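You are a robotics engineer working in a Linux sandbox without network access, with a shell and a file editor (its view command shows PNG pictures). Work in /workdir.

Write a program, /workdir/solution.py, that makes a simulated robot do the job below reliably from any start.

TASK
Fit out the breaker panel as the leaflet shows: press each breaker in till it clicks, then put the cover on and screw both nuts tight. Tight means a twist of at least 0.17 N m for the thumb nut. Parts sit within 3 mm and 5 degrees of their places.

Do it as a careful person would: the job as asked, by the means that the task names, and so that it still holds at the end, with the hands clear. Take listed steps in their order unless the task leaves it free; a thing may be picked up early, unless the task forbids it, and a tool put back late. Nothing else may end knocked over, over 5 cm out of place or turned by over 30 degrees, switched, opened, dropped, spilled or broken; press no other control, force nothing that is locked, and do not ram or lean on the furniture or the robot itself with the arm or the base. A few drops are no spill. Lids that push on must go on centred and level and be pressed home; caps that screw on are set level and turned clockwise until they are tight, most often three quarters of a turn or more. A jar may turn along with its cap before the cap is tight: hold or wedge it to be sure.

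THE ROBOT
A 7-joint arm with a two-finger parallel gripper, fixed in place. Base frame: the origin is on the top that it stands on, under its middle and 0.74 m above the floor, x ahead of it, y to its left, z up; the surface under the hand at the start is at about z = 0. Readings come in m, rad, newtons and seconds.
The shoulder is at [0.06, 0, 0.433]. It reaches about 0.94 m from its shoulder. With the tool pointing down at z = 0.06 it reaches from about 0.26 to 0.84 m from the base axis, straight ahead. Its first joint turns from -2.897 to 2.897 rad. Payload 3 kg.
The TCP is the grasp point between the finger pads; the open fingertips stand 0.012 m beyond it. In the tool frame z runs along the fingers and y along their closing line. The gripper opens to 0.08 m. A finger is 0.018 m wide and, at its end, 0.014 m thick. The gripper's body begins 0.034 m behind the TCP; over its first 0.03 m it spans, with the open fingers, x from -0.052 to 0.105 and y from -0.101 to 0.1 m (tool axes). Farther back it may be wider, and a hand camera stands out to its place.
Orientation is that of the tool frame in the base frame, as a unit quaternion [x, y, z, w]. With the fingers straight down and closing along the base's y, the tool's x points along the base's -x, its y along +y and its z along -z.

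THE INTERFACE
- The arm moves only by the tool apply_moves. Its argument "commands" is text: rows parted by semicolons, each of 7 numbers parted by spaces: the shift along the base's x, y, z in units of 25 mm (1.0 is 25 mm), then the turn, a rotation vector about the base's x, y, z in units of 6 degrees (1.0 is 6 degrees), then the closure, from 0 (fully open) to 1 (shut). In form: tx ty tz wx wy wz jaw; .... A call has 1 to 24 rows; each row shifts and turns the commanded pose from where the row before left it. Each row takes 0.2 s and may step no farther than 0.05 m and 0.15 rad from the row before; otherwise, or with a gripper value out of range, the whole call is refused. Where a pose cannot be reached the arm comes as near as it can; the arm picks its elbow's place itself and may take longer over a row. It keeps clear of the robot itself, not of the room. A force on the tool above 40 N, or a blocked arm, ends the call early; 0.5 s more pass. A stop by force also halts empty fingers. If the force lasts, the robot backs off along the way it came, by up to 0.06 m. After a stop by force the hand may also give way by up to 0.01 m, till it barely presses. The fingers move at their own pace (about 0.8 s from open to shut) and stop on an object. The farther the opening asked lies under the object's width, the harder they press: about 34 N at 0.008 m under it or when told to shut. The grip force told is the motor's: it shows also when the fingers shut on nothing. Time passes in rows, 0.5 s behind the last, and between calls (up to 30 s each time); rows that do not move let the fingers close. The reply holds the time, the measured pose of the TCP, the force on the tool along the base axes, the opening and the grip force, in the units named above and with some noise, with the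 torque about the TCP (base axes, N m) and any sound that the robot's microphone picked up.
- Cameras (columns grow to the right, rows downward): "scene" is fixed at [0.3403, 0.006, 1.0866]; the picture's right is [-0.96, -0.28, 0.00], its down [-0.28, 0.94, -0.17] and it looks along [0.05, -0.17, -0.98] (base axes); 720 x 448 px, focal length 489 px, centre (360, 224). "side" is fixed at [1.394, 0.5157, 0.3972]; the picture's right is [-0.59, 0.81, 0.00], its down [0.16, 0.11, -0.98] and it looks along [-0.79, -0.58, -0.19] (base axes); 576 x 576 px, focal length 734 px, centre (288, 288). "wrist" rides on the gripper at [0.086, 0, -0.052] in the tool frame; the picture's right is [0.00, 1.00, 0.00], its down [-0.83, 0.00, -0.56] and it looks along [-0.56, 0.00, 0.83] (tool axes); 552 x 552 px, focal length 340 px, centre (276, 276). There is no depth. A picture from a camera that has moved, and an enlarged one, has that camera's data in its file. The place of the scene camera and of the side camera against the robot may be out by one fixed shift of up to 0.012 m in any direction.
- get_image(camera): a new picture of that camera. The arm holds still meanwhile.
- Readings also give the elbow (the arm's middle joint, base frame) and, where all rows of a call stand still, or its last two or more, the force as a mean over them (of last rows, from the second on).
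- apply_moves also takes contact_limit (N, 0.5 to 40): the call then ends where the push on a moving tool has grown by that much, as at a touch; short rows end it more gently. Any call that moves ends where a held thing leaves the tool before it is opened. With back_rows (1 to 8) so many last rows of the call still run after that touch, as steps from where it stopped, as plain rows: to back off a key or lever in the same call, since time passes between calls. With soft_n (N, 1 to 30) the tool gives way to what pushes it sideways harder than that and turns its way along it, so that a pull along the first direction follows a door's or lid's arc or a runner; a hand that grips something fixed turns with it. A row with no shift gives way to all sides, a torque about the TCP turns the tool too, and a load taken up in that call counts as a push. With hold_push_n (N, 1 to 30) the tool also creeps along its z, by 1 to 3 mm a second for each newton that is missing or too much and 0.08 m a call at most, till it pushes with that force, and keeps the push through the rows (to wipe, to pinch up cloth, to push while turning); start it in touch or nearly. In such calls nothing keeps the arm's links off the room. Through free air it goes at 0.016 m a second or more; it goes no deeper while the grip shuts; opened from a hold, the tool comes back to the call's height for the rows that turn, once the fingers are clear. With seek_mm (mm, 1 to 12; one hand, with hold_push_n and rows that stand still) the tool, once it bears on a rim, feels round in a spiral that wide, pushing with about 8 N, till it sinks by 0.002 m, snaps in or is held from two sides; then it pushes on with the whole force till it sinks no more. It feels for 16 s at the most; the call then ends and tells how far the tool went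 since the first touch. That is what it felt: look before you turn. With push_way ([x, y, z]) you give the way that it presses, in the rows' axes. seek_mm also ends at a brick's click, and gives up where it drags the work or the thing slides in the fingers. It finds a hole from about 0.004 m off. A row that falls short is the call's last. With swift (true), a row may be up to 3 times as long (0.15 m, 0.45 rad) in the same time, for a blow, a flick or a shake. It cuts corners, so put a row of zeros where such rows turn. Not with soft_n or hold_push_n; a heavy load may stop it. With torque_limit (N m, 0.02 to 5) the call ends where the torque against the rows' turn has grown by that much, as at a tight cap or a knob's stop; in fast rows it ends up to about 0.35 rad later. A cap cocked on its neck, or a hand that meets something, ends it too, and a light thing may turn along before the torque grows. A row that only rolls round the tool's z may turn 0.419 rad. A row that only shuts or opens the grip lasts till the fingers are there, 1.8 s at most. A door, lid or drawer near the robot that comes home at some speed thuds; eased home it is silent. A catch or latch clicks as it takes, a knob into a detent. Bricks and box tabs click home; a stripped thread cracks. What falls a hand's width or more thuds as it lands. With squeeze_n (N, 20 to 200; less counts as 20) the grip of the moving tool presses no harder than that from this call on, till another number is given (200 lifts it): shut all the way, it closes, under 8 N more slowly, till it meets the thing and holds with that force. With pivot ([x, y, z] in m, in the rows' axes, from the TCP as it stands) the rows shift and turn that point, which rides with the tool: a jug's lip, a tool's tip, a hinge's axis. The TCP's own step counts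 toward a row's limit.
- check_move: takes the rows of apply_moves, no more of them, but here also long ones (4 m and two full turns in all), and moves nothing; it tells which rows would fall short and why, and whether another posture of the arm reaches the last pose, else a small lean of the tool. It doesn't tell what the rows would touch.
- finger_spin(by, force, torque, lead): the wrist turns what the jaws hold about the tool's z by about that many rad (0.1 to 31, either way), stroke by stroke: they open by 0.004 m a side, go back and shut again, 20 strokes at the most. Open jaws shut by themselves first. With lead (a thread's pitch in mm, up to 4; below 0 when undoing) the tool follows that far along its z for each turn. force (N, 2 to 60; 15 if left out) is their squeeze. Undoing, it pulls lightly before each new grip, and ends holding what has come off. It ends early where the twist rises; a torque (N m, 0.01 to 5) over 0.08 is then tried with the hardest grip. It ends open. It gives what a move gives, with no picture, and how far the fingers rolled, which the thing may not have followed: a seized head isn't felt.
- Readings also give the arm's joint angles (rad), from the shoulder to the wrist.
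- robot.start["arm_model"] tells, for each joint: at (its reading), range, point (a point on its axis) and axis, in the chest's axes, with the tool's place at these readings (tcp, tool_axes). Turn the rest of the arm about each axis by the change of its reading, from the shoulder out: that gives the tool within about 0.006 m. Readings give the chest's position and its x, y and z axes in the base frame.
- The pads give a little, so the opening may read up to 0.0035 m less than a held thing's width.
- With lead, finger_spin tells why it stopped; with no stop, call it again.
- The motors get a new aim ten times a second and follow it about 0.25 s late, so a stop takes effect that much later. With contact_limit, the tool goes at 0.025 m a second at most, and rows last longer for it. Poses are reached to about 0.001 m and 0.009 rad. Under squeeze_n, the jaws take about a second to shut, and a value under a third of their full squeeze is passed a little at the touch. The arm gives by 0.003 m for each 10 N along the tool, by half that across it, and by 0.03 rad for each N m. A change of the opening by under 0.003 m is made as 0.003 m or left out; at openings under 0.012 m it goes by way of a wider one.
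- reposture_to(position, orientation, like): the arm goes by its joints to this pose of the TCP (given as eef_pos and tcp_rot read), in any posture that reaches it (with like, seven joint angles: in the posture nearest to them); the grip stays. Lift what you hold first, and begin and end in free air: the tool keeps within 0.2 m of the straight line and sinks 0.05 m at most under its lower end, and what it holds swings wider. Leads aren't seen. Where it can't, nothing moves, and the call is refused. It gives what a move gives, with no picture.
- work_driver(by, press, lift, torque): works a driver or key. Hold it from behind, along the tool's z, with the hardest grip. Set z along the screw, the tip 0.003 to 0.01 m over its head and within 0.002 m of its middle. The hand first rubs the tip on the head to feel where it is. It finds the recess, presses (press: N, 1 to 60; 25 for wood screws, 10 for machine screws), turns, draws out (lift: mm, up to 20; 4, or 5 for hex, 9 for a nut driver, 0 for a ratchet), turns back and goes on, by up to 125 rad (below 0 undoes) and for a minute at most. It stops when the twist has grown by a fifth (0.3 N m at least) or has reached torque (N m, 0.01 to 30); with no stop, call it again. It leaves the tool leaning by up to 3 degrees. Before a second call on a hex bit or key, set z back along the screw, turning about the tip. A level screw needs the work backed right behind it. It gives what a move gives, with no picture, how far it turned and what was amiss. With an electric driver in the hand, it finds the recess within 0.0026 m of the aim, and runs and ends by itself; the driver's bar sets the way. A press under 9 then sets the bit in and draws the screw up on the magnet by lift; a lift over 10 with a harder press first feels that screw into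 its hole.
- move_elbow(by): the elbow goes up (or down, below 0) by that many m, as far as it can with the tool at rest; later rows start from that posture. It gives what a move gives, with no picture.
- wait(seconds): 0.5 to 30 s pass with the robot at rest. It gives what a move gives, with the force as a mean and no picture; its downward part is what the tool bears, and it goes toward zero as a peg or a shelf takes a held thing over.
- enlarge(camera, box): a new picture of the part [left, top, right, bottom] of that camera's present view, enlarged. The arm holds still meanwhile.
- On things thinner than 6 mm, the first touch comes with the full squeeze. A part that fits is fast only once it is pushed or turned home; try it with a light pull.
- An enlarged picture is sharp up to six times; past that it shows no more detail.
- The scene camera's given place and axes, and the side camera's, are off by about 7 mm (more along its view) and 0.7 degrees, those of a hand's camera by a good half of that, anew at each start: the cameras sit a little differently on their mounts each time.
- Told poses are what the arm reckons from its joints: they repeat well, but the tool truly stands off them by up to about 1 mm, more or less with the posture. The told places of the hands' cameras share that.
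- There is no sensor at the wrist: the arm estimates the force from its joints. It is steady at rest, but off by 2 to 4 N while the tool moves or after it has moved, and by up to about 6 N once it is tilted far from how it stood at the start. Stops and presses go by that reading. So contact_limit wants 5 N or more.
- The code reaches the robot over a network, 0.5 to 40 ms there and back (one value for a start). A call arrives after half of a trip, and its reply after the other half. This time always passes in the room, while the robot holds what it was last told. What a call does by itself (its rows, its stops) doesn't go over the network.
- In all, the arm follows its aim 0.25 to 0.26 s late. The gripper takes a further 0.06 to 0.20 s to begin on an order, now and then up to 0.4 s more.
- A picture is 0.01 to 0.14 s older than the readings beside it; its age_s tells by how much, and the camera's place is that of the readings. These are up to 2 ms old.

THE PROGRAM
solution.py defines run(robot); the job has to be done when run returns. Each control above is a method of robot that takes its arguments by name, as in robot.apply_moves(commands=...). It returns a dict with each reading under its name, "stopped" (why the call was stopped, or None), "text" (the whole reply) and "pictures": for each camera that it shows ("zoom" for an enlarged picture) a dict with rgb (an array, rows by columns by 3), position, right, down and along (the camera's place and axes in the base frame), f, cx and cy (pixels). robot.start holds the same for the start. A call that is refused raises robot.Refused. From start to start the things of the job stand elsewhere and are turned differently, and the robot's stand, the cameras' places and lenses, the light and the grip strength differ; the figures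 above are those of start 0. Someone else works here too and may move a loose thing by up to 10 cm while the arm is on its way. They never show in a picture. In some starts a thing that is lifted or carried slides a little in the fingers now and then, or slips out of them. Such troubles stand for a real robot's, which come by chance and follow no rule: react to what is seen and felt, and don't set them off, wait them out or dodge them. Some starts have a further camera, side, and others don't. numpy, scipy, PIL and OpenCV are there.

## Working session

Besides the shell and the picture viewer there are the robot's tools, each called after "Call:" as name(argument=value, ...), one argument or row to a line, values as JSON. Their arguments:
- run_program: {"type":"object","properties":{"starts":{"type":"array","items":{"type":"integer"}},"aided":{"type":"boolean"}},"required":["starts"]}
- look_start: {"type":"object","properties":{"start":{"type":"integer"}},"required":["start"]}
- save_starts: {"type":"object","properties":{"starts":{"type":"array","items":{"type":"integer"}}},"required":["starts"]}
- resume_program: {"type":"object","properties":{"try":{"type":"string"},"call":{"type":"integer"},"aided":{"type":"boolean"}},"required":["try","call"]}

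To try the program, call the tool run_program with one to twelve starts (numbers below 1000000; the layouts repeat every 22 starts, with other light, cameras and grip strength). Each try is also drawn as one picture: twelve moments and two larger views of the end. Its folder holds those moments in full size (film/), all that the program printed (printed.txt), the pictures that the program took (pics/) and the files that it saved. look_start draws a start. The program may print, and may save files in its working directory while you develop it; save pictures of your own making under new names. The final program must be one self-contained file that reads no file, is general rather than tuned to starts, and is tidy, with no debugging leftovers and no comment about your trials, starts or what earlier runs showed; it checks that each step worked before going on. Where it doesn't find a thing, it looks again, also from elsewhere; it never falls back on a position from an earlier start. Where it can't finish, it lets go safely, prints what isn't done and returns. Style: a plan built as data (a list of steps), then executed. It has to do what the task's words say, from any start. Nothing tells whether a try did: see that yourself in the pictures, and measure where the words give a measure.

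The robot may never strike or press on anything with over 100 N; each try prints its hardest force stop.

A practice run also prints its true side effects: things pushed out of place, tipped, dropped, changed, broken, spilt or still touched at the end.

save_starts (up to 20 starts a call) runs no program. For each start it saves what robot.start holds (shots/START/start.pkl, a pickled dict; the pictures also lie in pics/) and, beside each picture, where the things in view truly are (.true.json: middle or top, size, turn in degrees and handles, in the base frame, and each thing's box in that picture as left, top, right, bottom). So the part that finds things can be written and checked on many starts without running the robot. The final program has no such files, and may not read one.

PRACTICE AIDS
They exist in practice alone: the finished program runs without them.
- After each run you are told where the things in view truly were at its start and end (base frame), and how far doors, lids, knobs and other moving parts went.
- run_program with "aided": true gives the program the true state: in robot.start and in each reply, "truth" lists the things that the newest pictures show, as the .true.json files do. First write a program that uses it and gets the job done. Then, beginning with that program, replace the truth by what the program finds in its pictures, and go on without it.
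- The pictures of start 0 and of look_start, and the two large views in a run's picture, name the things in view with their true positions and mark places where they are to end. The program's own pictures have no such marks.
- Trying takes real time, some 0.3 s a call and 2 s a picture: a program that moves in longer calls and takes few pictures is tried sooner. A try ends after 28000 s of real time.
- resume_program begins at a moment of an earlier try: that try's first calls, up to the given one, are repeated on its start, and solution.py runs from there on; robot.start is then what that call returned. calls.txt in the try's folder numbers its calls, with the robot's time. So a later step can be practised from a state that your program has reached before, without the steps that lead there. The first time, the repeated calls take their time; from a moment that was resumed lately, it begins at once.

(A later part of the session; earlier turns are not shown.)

Call:
run_program(
  starts=[3,5,9,10,12,14],
  aided=true,
)

```text
start 3: the program ran to its end; ended at 1921 s after 966 calls; force stops 1, the hardest at 40 N; side effects: none; picture: runs/036_start3/film.png
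truly, at the start (base frame, m): panel cover middle [0.049, -0.298, 0.03], turned 113.0 degrees; red double breaker middle [0.617, -0.34, 0.025], turned -9.0 degrees; green breaker middle [0.392, -0.018, 0.012], turned 20.0 degrees; blue breaker middle [0.616, -0.19, 0.012], turned -173.0 degrees; green breaker middle [0.442, -0.131, 0.012], turned 87.0 degrees; yellow double breaker middle [0.239, -0.096, 0.025], turned -64.0 degrees; blue breaker middle [0.491, -0.283, 0.012], turned 43.0 degrees; thumb nut middle [0.564, -0.045, 0.007], turned 28.0 degrees; thumb nut middle [0.507, -0.381, 0.007], turned -104.0 degrees
truly, at the end (base frame, m): panel cover middle [0.3, -0.295, 0.079], turned 180.0 degrees; red double breaker middle [0.376, -0.295, 0.051], turned -180.0 degrees; green breaker middle [0.287, -0.295, 0.051], turned 180.0 degrees; blue breaker middle [0.211, -0.295, 0.051], turned -180.0 degrees; green breaker middle [0.338, -0.295, 0.051], turned 180.0 degrees; yellow double breaker middle [0.249, -0.295, 0.051], turned -180.0 degrees; blue breaker middle [0.313, -0.295, 0.051], turned 180.0 degrees; thumb nut middle [0.3, -0.448, 0.007], turned 14.0 degrees; thumb nut middle [0.38, -0.234, 0.076], turned 173.0 degrees; panel leaflet middle [0.311, -0.557, 0.133], turned 179.0 degrees; cover rest middle [0.049, -0.298, 0.009], turned -157.0 degrees
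Trouble with the red breaker in slots 1 and 2: the red part has fallen.
Trouble with the green breaker in slot 3: the green part has fallen.
Trouble with the blue breaker in slot 4: the blue part has fallen.
Trouble with the blue breaker in slot 4: the blue part is not between the fingers.
Trouble with the green breaker in slot 5: the green part has fallen.
Trouble with the yellow breaker in slots 6 and 7: the yellow part has fallen.
Trouble with the blue breaker in slot 8: the blue part has fallen.
Trouble with the cover: the cover part has fallen.
Trouble with the front nut: the nut part has fallen.
Trouble with the back nut: the nut part has fallen.
Trouble with the back nut: the nut part offers no grip within reach.
Trouble with the back nut: the nut part offers no grip within reach.
Trouble with the back nut: the nut part offers no grip within reach.
Trouble with the back nut: the nut part offers no grip within reach.
Not done the back nut

start 5: the program ran to its end; ended at 2181 s after 1175 calls; force stops 1, the hardest at 40 N; side effects: none; picture: runs/036_start5/film.png
truly, at the start (base frame, m): panel cover middle [0.313, 0.008, 0.03], turned 139.0 degrees; red double breaker middle [0.712, 0.347, 0.025], turned -64.0 degrees; green breaker middle [0.422, 0.161, 0.037], turned -34.0 degrees; blue breaker middle [0.831, 0.276, 0.012], turned 136.0 degrees; green breaker middle [0.496, 0.487, 0.012], turned 66.0 degrees; yellow double breaker middle [0.593, 0.287, 0.025], turned 21.0 degrees; blue breaker middle [0.635, 0.433, 0.012], turned 165.0 degrees; thumb nut middle [0.487, 0.312, 0.007], turned -88.0 degrees; thumb nut middle [0.668, 0.108, 0.007], turned 69.0 degrees; cover rest middle [0.313, 0.008, 0.009], turned -131.0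 degrees
truly, at the end (base frame, m): panel cover middle [0.527, 0.108, 0.079], turned -135.0 degrees; red double breaker middle [0.581, 0.163, 0.051], turned -135.0 degrees; green breaker middle [0.554, 0.136, 0.051], turned -135.0 degrees; blue breaker middle [0.464, 0.047, 0.051], turned -135.0 degrees; green breaker middle [0.518, 0.101, 0.051], turned -135.0 degrees; yellow double breaker middle [0.491, 0.074, 0.051], turned -135.0 degrees; blue breaker middle [0.536, 0.118, 0.051], turned -135.0 degrees; thumb nut middle [0.602, -0.005, 0.007], turned 127.0 degrees; thumb nut middle [0.54, 0.209, 0.076], turned 73.0 degrees; panel leaflet middle [0.736, -0.041, 0.133], turned -140.0 degrees; cover rest middle [0.314, 0.008, 0.009], turned -131.0 degrees; blue knob middle [0.283, -0.233, 0.019], turned 45.0 degrees; blue cartridge middle [0.219, -0.17, 0.027], turned -65.0 degrees
Trouble with the red breaker in slots 1 and 2: the red part has fallen.
Trouble with the green breaker in slot 3: the green part has fallen.
Trouble with the blue breaker in slot 4: the blue part has fallen.
Trouble with the green breaker in slot 5: the green part has fallen.
Trouble with the yellow breaker in slots 6 and 7: the yellow part has fallen.
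Trouble with the blue breaker in slot 8: the blue part has fallen.
Trouble with the cover: the cover part has fallen.
Trouble with the front nut: the nut part has fallen.
Trouble with the back nut: the nut part has fallen.
Trouble with the back nut: the nut part offers no grip within reach.
Trouble with the back nut: the nut part offers no grip within reach.
Trouble with the back nut: the nut part offers no grip within reach.
Trouble with the back nut: the nut part offers no grip within reach.
Not done the back nut

start 9: the program ran to its end; ended at 307 s after 144 calls; force stops 0; side effects: none; picture: runs/036_start9/film.png
truly, at the start (base frame, m): panel cover middle [0.238, 0.244, 0.03], turned 175.0 degrees; red double breaker middle [0.442, 0.666, 0.025], turned 135.0 degrees; green breaker middle [0.401, 0.51, 0.037], turned 156.0 degrees; blue breaker middle [0.151, 0.422, 0.012], turned -38.0 degrees; green breaker middle [0.149, 0.761, 0.012], turned 102.0 degrees; yellow double breaker middle [0.087, 0.536, 0.025], turned -42.0 degrees; blue breaker middle [0.245, 0.643, 0.012], turned 67.0 degrees; thumb nut middle [0.332, 0.654, 0.007], turned 48.0 degrees; thumb nut middle [0.065, 0.381, 0.007], turned 109.0 degrees; panel leaflet middle [0.552, 0.372, 0.133], turned -87.0 degrees; cover rest middle [0.238, 0.244, 0.009], turned -95.0 degrees
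truly, at the end (base frame, m): panel cover middle [0.238, 0.244, 0.03], turned 175.0 degrees; red double breaker middle [0.512, 0.642, 0.025], turned 131.0 degrees; green breaker middle [0.401, 0.51, 0.037], turned 156.0 degrees; blue breaker middle [0.151, 0.422, 0.012], turned -38.0 degrees; green breaker middle [0.149, 0.761, 0.012], turned 102.0 degrees; yellow double breaker middle [0.087, 0.536, 0.025], turned -42.0 degrees; blue breaker middle [0.245, 0.643, 0.012], turned 67.0 degrees; thumb nut middle [0.332, 0.654, 0.007], turned 48.0 degrees; thumb nut middle [0.065, 0.381, 0.007], turned 109.0 degrees; panel leaflet middle [0.552, 0.372, 0.133], turned -87.0 degrees; ridge cap middle [0.45, 0.924, 0.013], turned 0.0 degrees; chimney roof middle [0.45, 0.994, 0.018], turned 0.0 degrees
Trouble with the red breaker in slots 1 and 2: the red part is not between the fingers.
Trouble with the red breaker in slots 1 and 2: the red part is not between the fingers.
Trouble with the red breaker in slots 1 and 2: the red part is not between the fingers.
Trouble with the red breaker in slots 1 and 2: the red part is not between the fingers.
Trouble with the red breaker in slots 1 and 2: the red part is not between the fingers.
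Not done the red breaker in slots 1 and 2

start 10: the program ran to its end; ended at 1637 s after 818 calls; force stops 0; side effects: none; picture: runs/036_start10/film.png
truly, at the start (base frame, m): panel cover middle [0.299, -0.055, 0.03], turned 132.0 degrees; red double breaker middle [0.69, 0.399, 0.025], turned 161.0 degrees; green breaker middle [0.484, 0.401, 0.012], turned -175.0 degrees; blue breaker middle [0.777, 0.271, 0.012], turned -166.0 degrees; green breaker middle [0.6, 0.457, 0.012], turned 147.0 degrees; yellow double breaker middle [0.343, 0.154, 0.025], turned 98.0 degrees; blue breaker middle [0.705, 0.194, 0.012], turned -108.0 degrees; thumb nut middle [0.54, 0.329, 0.007], turned 119.0 degrees; thumb nut middle [0.507, -0.073, 0.007], turned -104.0 degrees
truly, at the end (base frame, m): panel cover middle [0.526, 0.11, 0.079], turned -135.0 degrees; red double breaker middle [0.581, 0.163, 0.051], turned -135.0 degrees; green breaker middle [0.554, 0.136, 0.051], turned -136.0 degrees; blue breaker middle [0.536, 0.118, 0.051], turned -136.0 degrees; green breaker middle [0.518, 0.101, 0.051], turned -136.0 degrees; yellow double breaker middle [0.491, 0.074, 0.051], turned -135.0 degrees; blue breaker middle [0.464, 0.047, 0.051], turned -135.0 degrees; thumb nut middle [0.54, 0.209, 0.076], turned 94.0 degrees; thumb nut middle [0.535, 0.031, 0.076], turned -106.0 degrees; panel leaflet middle [0.719, -0.052, 0.133], turned -134.0 degrees; cover rest middle [0.299, -0.055, 0.009], turned -138.0 degrees; blue knob middle [0.283, -0.233, 0.019], turned 45.0 degrees; blue cartridge middle [0.219, -0.17, 0.027], turned -65.0 degrees; bonnet nut middle [0.159, -0.11, 0.006], turned 45.0 degrees
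Trouble with the red breaker in slots 1 and 2: the red part has fallen.
Trouble with the green breaker in slot 3: the green part has fallen.
Trouble with the blue breaker in slot 4: the blue part has fallen.
Trouble with the green breaker in slot 5: the green part has fallen.
Trouble with the yellow breaker in slots 6 and 7: the yellow part has fallen.
Trouble with the blue breaker in slot 8: the blue part has fallen.
Trouble with the cover: the cover part has fallen.
Trouble with the front nut: the nut part has fallen.
Trouble with the back nut: the nut part has fallen.
Done

start 12: the program ran to its end; ended at 2552 s after 1366 calls; force stops 0; side effects: none; picture: runs/036_start12/film.png
truly, at the start (base frame, m): panel cover middle [0.305, 0.212, 0.03], turned -166.0 degrees; red double breaker middle [0.401, 0.744, 0.025], turned -129.0 degrees; green breaker middle [0.381, 0.624, 0.012], turned -82.0 degrees; blue breaker middle [0.173, 0.591, 0.012], turned 163.0 degrees; green breaker middle [0.046, 0.621, 0.012], turned 124.0 degrees; yellow double breaker middle [0.096, 0.333, 0.025], turned 72.0 degrees; blue breaker middle [0.079, 0.471, 0.012], turned -56.0 degrees; thumb nut middle [0.256, 0.658, 0.007], turned -104.0 degrees; thumb nut middle [0.163, 0.423, 0.007], turned 173.0 degrees; panel leaflet middle [0.566, 0.45, 0.133], turned -91.0 degrees; cover rest middle [0.305, 0.212, 0.009], turned -76.0 degrees; blue knob middle [0.365, 0.035, 0.019], turned 90.0 degrees; blue cartridge middle [0.275, 0.035, 0.027], turned -20.0 degrees; red knob middle [0.365, -0.05, 0.019], turned 90.0 degrees; red cartridge middle [0.275, -0.04, 0.027], turned -70.0 degrees; bonnet nut middle [0.19, 0.035, 0.006], turned 90.0 degrees
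truly, at the end (base frame, m): panel cover middle [0.294, 0.45, 0.079], turned -90.0 degrees; red double breaker middle [0.295, 0.526, 0.051], turned -90.0 degrees; green breaker middle [0.295, 0.437, 0.051], turned -90.0 degrees; blue breaker middle [0.295, 0.463, 0.051], turned -90.0 degrees; green breaker middle [0.295, 0.488, 0.051], turned -90.0 degrees; yellow double breaker middle [0.295, 0.399, 0.051], turned -90.0 degrees; blue breaker middle [0.295, 0.361, 0.051], turned -90.0 degrees; thumb nut middle [0.234, 0.53, 0.076], turned -120.0 degrees; thumb nut middle [0.356, 0.4, 0.076], turned -47.0 degrees; panel leaflet middle [0.566, 0.45, 0.133], turned -91.0 degrees; cover rest middle [0.306, 0.212, 0.009], turned -76.0 degrees; blue knob middle [0.365, 0.035, 0.019], turned 90.0 degrees; blue cartridge middle [0.275, 0.035, 0.027], turned -20.0 degrees; bonnet nut middle [0.19, 0.035, 0.006], turned 90.0 degrees
Trouble with the red breaker in slots 1 and 2: the red part has fallen.
Trouble with the green breaker in slot 3: the green part has fallen.
Trouble with the blue breaker in slot 4: the blue part has fallen.
Trouble with the green breaker in slot 5: the green part has fallen.
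Trouble with the yellow breaker in slots 6 and 7: the yellow part has fallen.
Trouble with the blue breaker in slot 8: the blue part has fallen.
Trouble with the cover: the cover part has fallen.
Trouble with the front nut: the nut part has fallen.
Trouble with the front nut: the nut part offers no grip within reach.
Trouble with the front nut: the nut part offers no grip within reach.
Trouble with the back nut: the nut part has fallen.
Done

start 14: the program ran to its end; ended at 1476 s after 931 calls; force stops 0; side effects: none; picture: runs/036_start14/film.png
truly, at the start (base frame, m): panel cover middle [0.076, -0.274, 0.03], turned 92.0 degrees; red double breaker middle [0.648, -0.15, 0.025], turned 130.0 degrees; green breaker middle [0.59, -0.296, 0.012], turned 62.0 degrees; blue breaker middle [0.482, -0.224, 0.037], turned -179.0 degrees; green breaker middle [0.676, -0.297, 0.012], turned -149.0 degrees; yellow double breaker middle [0.275, -0.117, 0.025], turned -92.0 degrees; blue breaker middle [0.627, -0.43, 0.012], turned 26.0 degrees; thumb nut middle [0.507, -0.347, 0.007], turned -109.0 degrees; thumb nut middle [0.366, -0.429, 0.007], turned -51.0 degrees; panel leaflet middle [0.312, -0.567, 0.133], turned -179.0 degrees; cover rest middle [0.076, -0.274, 0.009], turned -178.0 degrees; blue knob middle [-0.065, -0.365, 0.019], turned 0.0 degrees; blue cartridge middle [-0.065, -0.275, 0.027], turned -110.0 degrees
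truly, at the end (base frame, m): panel cover middle [0.35, -0.295, 0.079], turned -180.0 degrees; red double breaker middle [0.426, -0.295, 0.051], turned -180.0 degrees; green breaker middle [0.388, -0.295, 0.051], turned -180.0 degrees; blue breaker middle [0.363, -0.295, 0.051], turned 180.0 degrees; green breaker middle [0.337, -0.295, 0.051], turned 180.0 degrees; yellow double breaker middle [0.299, -0.295, 0.051], turned -180.0 degrees; blue breaker middle [0.261, -0.295, 0.051], turned -180.0 degrees; thumb nut middle [0.43, -0.234, 0.076], turned 108.0 degrees; thumb nut middle [0.366, -0.429, 0.007], turned -51.0 degrees; panel leaflet middle [0.312, -0.567, 0.133], turned -179.0 degrees; cover rest middle [0.076, -0.274, 0.009], turned -178.0 degrees
Trouble with the red breaker in slots 1 and 2: the red part has fallen.
Trouble with the green breaker in slot 3: the green part has fallen.
Trouble with the blue breaker in slot 4: the blue part has fallen.
Trouble with the green breaker in slot 5: the green part has fallen.
Trouble with the yellow breaker in slots 6 and 7: the yellow part has fallen.
Trouble with the blue breaker in slot 8: the blue part has fallen.
Trouble with the cover: the cover part has fallen.
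Trouble with the front nut: the nut part has fallen.
Trouble with the front nut: the nut is not seen on its stud.
Trouble with the front nut: the nut part is not on its stud.
Trouble with the front nut: the nut part is not on its stud.
Trouble with the front nut: the nut part is not on its stud.
Not done the front nut
```

```bash
cd /workdir && ls && ls runs | tail -20 && wc -l src/*.py && python3 dev/sumlog.py 036 200 | head -250
```

```text
dev
pics
runs
shots
solution.py
src
start0
v
033_start20
033_start21
034_start10
034_start15
034_start17
034_start18
034_start21
034_start6
035_start0
035_start1
035_start10
035_start3
035_start5
035_start9
036_start10
036_start12
036_start14
036_start3
036_start5
036_start9
   103 src/a_head.py
   138 src/b_shapes.py
   227 src/c_vision.py
    89 src/d_find.py
   173 src/e_arm.py
   193 src/f_hand.py
    64 src/g_grips.py
   256 src/h_parts.py
   223 src/j_bench.py
   156 src/k_survey.py
   239 src/l_plan.py
   180 src/m_carry.py
   179 src/n_fit.py
    91 src/z_run.py
  2311 total
== 036_start3 29 picks
[  75.8]   slid? 0.574 0.979 [-0.99  0.13 -1.13 -0.11 -0.57 -0.24]
[ 128.7]    [apply_moves t=130.2] heard: thud  [1.2, -0.1, 0.1]
[ 132.4] Trouble with the red breaker in slots 1 and 2: the red part has fallen.
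[ 219.5]   slid? 0.541 0.902 [ 0.34  0.18 -1.67  0.29 -4.54  0.05]
[ 219.5]   in hand v 36 0.902 183 [ 0.34  0.18 -1.67  0.29 -4.54  0.05] gap 0.044 [ 0.4 -1.1 -0.2]
[ 265.9]    [apply_moves t=267.5] heard: thud  [1.6, -1.1, -0.7]
[ 269.6] Trouble with the green breaker in slot 3: the green part has fallen.
[ 359.3]    [apply_moves t=363.0] stopped in row 16: the force on the tool passed its limit at 40 N (the readings are from after the stop); the commanded pose is now the measured one STOPPED [1.8, -1.
[ 527.2]   slid? 0.756 0.83 [-0.66  0.12 -1.16 -0.01 -0.05 -0.11]
[ 575.3]   slid? 0.504 0.82 [ 2.    0.15  0.87  0.2  -0.38  0.08]
[ 575.3]   in hand v 72 0.82 339 [ 2.    0.15  0.87  0.2  -0.38  0.08] gap 0.076 [ 1.9 -0.5 -0.6]
[ 620.9] Trouble with the blue breaker in slot 4: the blue part has fallen.
[ 671.0] Trouble with the blue breaker in slot 4: the blue part is not between the fingers.
[ 888.2]   slid? 0.8 0.943 [-0.35  0.16 -0.64  0.05  0.06 -0.03]
[ 934.1] Trouble with the green breaker in slot 5: the green part has fallen.
[ 989.3]    [apply_moves t=991.1] heard: snap | stopped in row 6: the force on the tool changed by as much as was asked; the commanded pose now lies on the row's line, as far along as the tool got STO
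[1100.9] Trouble with the yellow breaker in slots 6 and 7: the yellow part has fallen.
[1261.2] Trouble with the blue breaker in slot 8: the blue part has fallen.
[1375.4] Trouble with the cover: the cover part has fallen.
[1460.2] Trouble with the front nut: the nut part has fallen.
[1504.8]   nut touch 10.619 [ 0.3 -0.8  1.6] [ -0.32  -0.39 -10.62  -0.14   0.13  -0.04]
[1516.0]   nut sought 6.319 [ 2.3  0.1 -1.4] [ 0.22  0.62 -6.32  0.05 -0.54 -0.55]
[1740.0] Trouble with the back nut: the nut part has fallen.
[1753.8] Trouble with the back nut: the nut part offers no grip within reach.
[1802.6] Trouble with the back nut: the nut part offers no grip within reach.
[1847.0] Trouble with the back nut: the nut part offers no grip within reach.
[1889.5] Trouble with the back nut: the nut part offers no grip within reach.
[1889.5] Not done the back nut
== 036_start5 32 picks
[ 139.9] Trouble with the red breaker in slots 1 and 2: the red part has fallen.
[ 296.9]   in hand v 44 0.777 353 [-1.82  0.16  1.    0.05 -0.17  0.24] gap 0.044 [-1.  0. -3.]
[ 371.0]   slid? 0.778 0.925 [ 0.66  0.14 -0.27  0.19 -1.12 -0.11]
[ 378.6]    [apply_moves t=380.1] heard: thud  [-0.9, 0.9, -1.7]
[ 382.5] Trouble with the green breaker in slot 3: the green part has fallen.
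[ 482.0]    [apply_moves t=484.7] stopped in row 11: the force on the tool passed its limit at 40 N (the readings are from after the stop); the commanded pose is now the measured one STOPPED [-0.9, 0.
[ 733.0]   slid? 0.606 0.82 [ 0.43  0.05  2.24 -0.09  0.92 -0.65]
[ 733.0]   in hand v 87 0.82 337 [ 0.43  0.05  2.24 -0.09  0.92 -0.65] gap 0.065 [ 0.1  0.1 -3.9]
[ 910.9] Trouble with the blue breaker in slot 4: the blue part has fallen.
[1015.8]   slid? 0.151 0.491 [ 1.57  1.3   1.06 -4.13  0.99  0.52]
[1015.8]   in hand v 114 0.491 341 [ 1.57  1.3   1.06 -4.13  0.99  0.52] gap 0.045 [ 0.2  0.7 -2.8]
[1027.0]   slid? 0.49 0.812 [-1.68 -2.27  0.1  -5.78 -0.29 -0.46]
[1027.0]   in hand v 115 0.812 337 [-1.68 -2.27  0.1  -5.78 -0.29 -0.46] gap 0.045 [ 0.7 -0.1 -1.3]
[1216.4]    [apply_moves t=1217.9] heard: thud  [0.5, 1.0, -0.9]
[1220.2] Trouble with the green breaker in slot 5: the green part has fallen.
[1363.2]    [apply_moves t=1364.7] heard: thud  [0.8, -0.4, -0.2]
[1366.8] Trouble with the yellow breaker in slots 6 and 7: the yellow part has fallen.
[1468.8]   in hand v 164 0.847 411 [-1.72  0.08  1.15  0.25  0.04  0.32] gap 0.065 [ 0.  -0.5 -3. ]
[1563.3] Trouble with the blue breaker in slot 8: the blue part has fallen.
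[1674.0]   in hand v 184 0.551 310 [ 0.27  0.08 -0.13 -0.04 -0.13 -0.15] gap 0.044 [-0.4 -0.2 -0.7]
[1675.5]    [apply_moves t=1677.3] heard: snap | stopped in row 6: the force on the tool changed by as much as was asked; the commanded pose now lies on the row's line, as far along as the tool got ST
[1719.5] Trouble with the cover: the cover part has fallen.
[1767.7]    [apply_moves t=1769.2] heard: thud  [0.1, 0.8, -0.8]
[1771.3] Trouble with the front nut: the nut part has fallen.
[2061.8] Trouble with the back nut: the nut part has fallen.
[2079.8] Trouble with the back nut: the nut part offers no grip within reach.
[2103.6] Trouble with the back nut: the nut part offers no grip within reach.
[2133.0] Trouble with the back nut: the nut part offers no grip within reach.
[2164.9] Trouble with the back nut: the nut part offers no grip within reach.
[2164.9] Not done the back nut
== 036_start9 5 picks
[  76.9] Trouble with the red breaker in slots 1 and 2: the red part is not between the fingers.
[ 129.3] Trouble with the red breaker in slots 1 and 2: the red part is not between the fingers.
[ 186.0] Trouble with the red breaker in slots 1 and 2: the red part is not between the fingers.
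[ 240.9] Trouble with the red breaker in slots 1 and 2: the red part is not between the fingers.
[ 302.5] Trouble with the red breaker in slots 1 and 2: the red part is not between the fingers.
[ 302.5] Not done the red breaker in slots 1 and 2
== 036_start10 26 picks
[ 115.2]   slid? 0.762 0.838 [ 0.26  0.23 -0.45  0.01 -0.48  0.29]
[ 129.7] Trouble with the red breaker in slots 1 and 2: the red part has fallen.
[ 321.1] Trouble with the green breaker in slot 3: the green part has fallen.
[ 409.2]   slid? 0.686 0.959 [-0.1   0.36 -1.19  0.18  0.41 -0.52]
[ 463.3] Trouble with the blue breaker in slot 4: the blue part has fallen.
[ 550.6]   in hand v 71 0.842 306 [ 1.62  0.21 -0.78 -0.04 -0.12 -0.17] gap 0.043 [ 0.6  0.1 -2. ]
[ 597.7]   slid? 0.794 0.904 [ 1.07 -0.   -1.22  0.15 -0.12  0.12]
[ 641.1]    [apply_moves t=642.6] heard: thud  [-0.6, 0.1, -1.1]
[ 645.0] Trouble with the green breaker in slot 5: the green part has fallen.
[ 777.1] Trouble with the yellow breaker in slots 6 and 7: the yellow part has fallen.
[ 958.6] Trouble with the blue breaker in slot 8: the blue part has fallen.
[1049.5]   in hand v 124 0.835 298 [-1.66  0.25 -1.01  0.1   0.33 -0.15] gap 0.043 [-0.4  0.5 -1.3]
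[1065.8]   in hand v 126 0.533 298 [ 0.12 -0.06 -0.11 -0.15  0.02 -0.08] gap 0.043 [ 0.7  1.5 -1.3]
[1113.2] Trouble with the cover: the cover part has fallen.
[1162.0] Trouble with the front nut: the nut part has fallen.
[1422.3] Trouble with the back nut: the nut part has fallen.
== 036_start12 35 picks
[ 133.0]   slid? 0.648 0.754 [ 0.76 -0.02 -1.13 -0.19 -0.46 -0.57]
[ 145.9] Trouble with the red breaker in slots 1 and 2: the red part has fallen.
[ 530.9]   in hand v 90 0.935 115 [ 0.3   0.03  0.15 -0.03 -2.29 -0.14] gap 0.05 [-1.7 -0.2 -3.4]
[ 615.0]   slid? 0.577 0.718 [ 1.49 -0.01  0.62  0.07 -0.52  0.01]
[ 650.5] after red v 101 0.808 294 [-0.02  0.24  1.34 -0.02  0.52 -0.23] exact 0.755 [ 0.01  0.14  0.94 -0.12  0.11 -0.14]
[ 669.0]   slid? 0.705 0.962 [-2.39 -0.    0.03 -0.43  9.19 -0.17]
[ 669.0]   in hand v 103 0.962 166 [-2.39 -0.    0.03 -0.43  9.19 -0.17] gap 0.044 [-1.2 -1.  -0.1]
[ 702.4]   in hand v 108 0.609 295 [ 0.7  -0.06 -0.47 -0.1  -0.13 -0.08] gap 0.043 [-1.6  1.4 -0.6]
[ 714.6] Trouble with the green breaker in slot 3: the green part has fallen.
[ 761.0]   in hand v 115 1.0 70 [-1.61  0.    1.05 -0.05 -0.35 -0.02] gap 0.043 [ 0.4 -0.3 -2.9]
[ 803.0]   in hand v 121 0.606 295 [ 0.2   0.08 -0.13 -0.   -0.06 -0.08] gap 0.043 [-2.1  0.3 -1.4]
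[ 848.7]   slid? 0.751 0.819 [ 0.11  0.17 -0.21 -0.26 -1.22 -0.14]
[ 875.1]   slid? 0.681 0.812 [ 1.31  0.04 -0.58 -0.1  -1.1  -0.32]
[ 887.3] Trouble with the blue breaker in slot 4: the blue part has fallen.
[ 937.5]   in hand v 135 0.6 292 [ 0.03 -0.01 -0.04  0.02  0.01  0.08] gap 0.043 [-1.9  1.1 -0.9]
[ 943.3]   in hand v 136 0.616 292 [ 0.23  0.08 -0.18 -0.06 -0.07 -0.02] gap 0.043 [-0.6 -0.4 -1.5]
[ 987.5]   in hand v 140 0.607 183 [ 0.44  0.1  -0.57 -0.15  0.84  0.12] gap 0.044 [ 0.1 -0.6  0.2]
[1050.1]   in hand v 147 0.59 300 [ 1.26 -0.09 -1.18 -0.19 -0.01 -0.04] gap 0.043 [-1.   1.1 -0.9]
[1065.5] Trouble with the green breaker in slot 5: the green part has fallen.
[1215.5] Trouble with the yellow breaker in slots 6 and 7: the yellow part has fallen.
[1260.8]   hover v 168 False
[1352.8]   in hand v 178 0.693 336 [-1.9  -0.05  0.47  0.06 -0.77 -0.18] gap 0.044 [-3.2 -0.9 -1.8]
[1405.4]   slid? 0.383 0.855 [-0.95 -0.   -1.32 -0.24  0.26 -0.34]
[1413.6]   slid? 0.682 0.802 [-5.16  0.01  3.97  0.11 12.93 -0.24]
[1413.6]   in hand v 184 0.802 230 [-5.16  0.01  3.97  0.11 12.93 -0.24] gap 0.043 [ 0.3  1.  -0.9]
[1454.4] Trouble with the blue breaker in slot 8: the blue part has fallen.
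[1703.3]   slid? 0.555 0.906 [-0.   -0.01  1.23 -0.34 -0.92  0.04]
[1720.2]   in hand v 223 0.503 292 [ 0.    0.04  0.02 -0.02  0.18  0.05] gap 0.043 [-0.8  0.9 -0.8]
[1767.3] Trouble with the cover: the cover part has fallen.
[1815.8] Trouble with the front nut: the nut part has fallen.
[1833.4] Trouble with the front nut: the nut part offers no grip within reach.
[1853.7] Trouble with the front nut: the nut part offers no grip within reach.
[2175.0]   in hand v 274 0.991 65 [-0.17 -0.04  1.71 -0.02  0.72 -0.01] gap 0.023 [ 0.5 -1.   1. ]
[2214.3] Trouble with the back nut: the nut part has fallen.
[2262.3]   hover v 290 False
[2550.0] after nut v 309 0.908 48 [ 0.62 -0.21  1.7   0.    0.   -0.  ] exact 0.866 [-0.02  0.12  0.26  0.    0.   -0.  ]
== 036_start14 30 picks
[ 120.2] Trouble with the red breaker in slots 1 and 2: the red part has fallen.
[ 271.2] Trouble with the green breaker in slot 3: the green part has fallen.
[ 414.1] Trouble with the blue breaker in slot 4: the blue part has fallen.
[ 452.1]   slid? 0.391 0.823 [ 1.49 -0.3   1.12  0.1  -0.26 -0.34]
[ 623.4]    [apply_moves t=624.9] heard: thud  [-0.3, -0.4, 0.7]
[ 627.2] Trouble with the green breaker in slot 5: the green part has fallen.
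[ 795.6]    [apply_moves t=797.1] heard: thud  [1.8, -0.2, 0.0]
[ 799.2] Trouble with the yellow breaker in slots 6 and 7: the yellow part has fallen.
[1021.0]   slid? 0.803 0.971 [ 0.28 -0.03 -1.13  0.47  0.4   0.02]
[1068.4] Trouble with the blue breaker in slot 8: the blue part has fallen.
[1115.5]   slid? 0.681 0.978 [-2.02  0.01 -0.45  0.15  6.76 -0.11]
[1115.5]   in hand v 132 0.978 138 [-2.02  0.01 -0.45  0.15  6.76 -0.11] gap 0.044 [ 0.3 -1.4 -1.6]
[1166.8]   in hand v 139 0.608 309 [ 0.03 -0.05 -0.01 -0.04 -0.04 -0.05] gap 0.043 [ 1.2 -0.3 -1.2]
[1209.2] Trouble with the cover: the cover part has fallen.
[1331.6] Trouble with the front nut: the nut part has fallen.
[1420.4] Trouble with the front nut: the nut is not seen on its stud.
[1429.6] Trouble with the front nut: the nut part is not on its stud.
[1449.8] Trouble with the front nut: the nut part is not on its stud.
[1474.5] Trouble with the front nut: the nut part is not on its stud.
[1474.5] Not done the front nut
```

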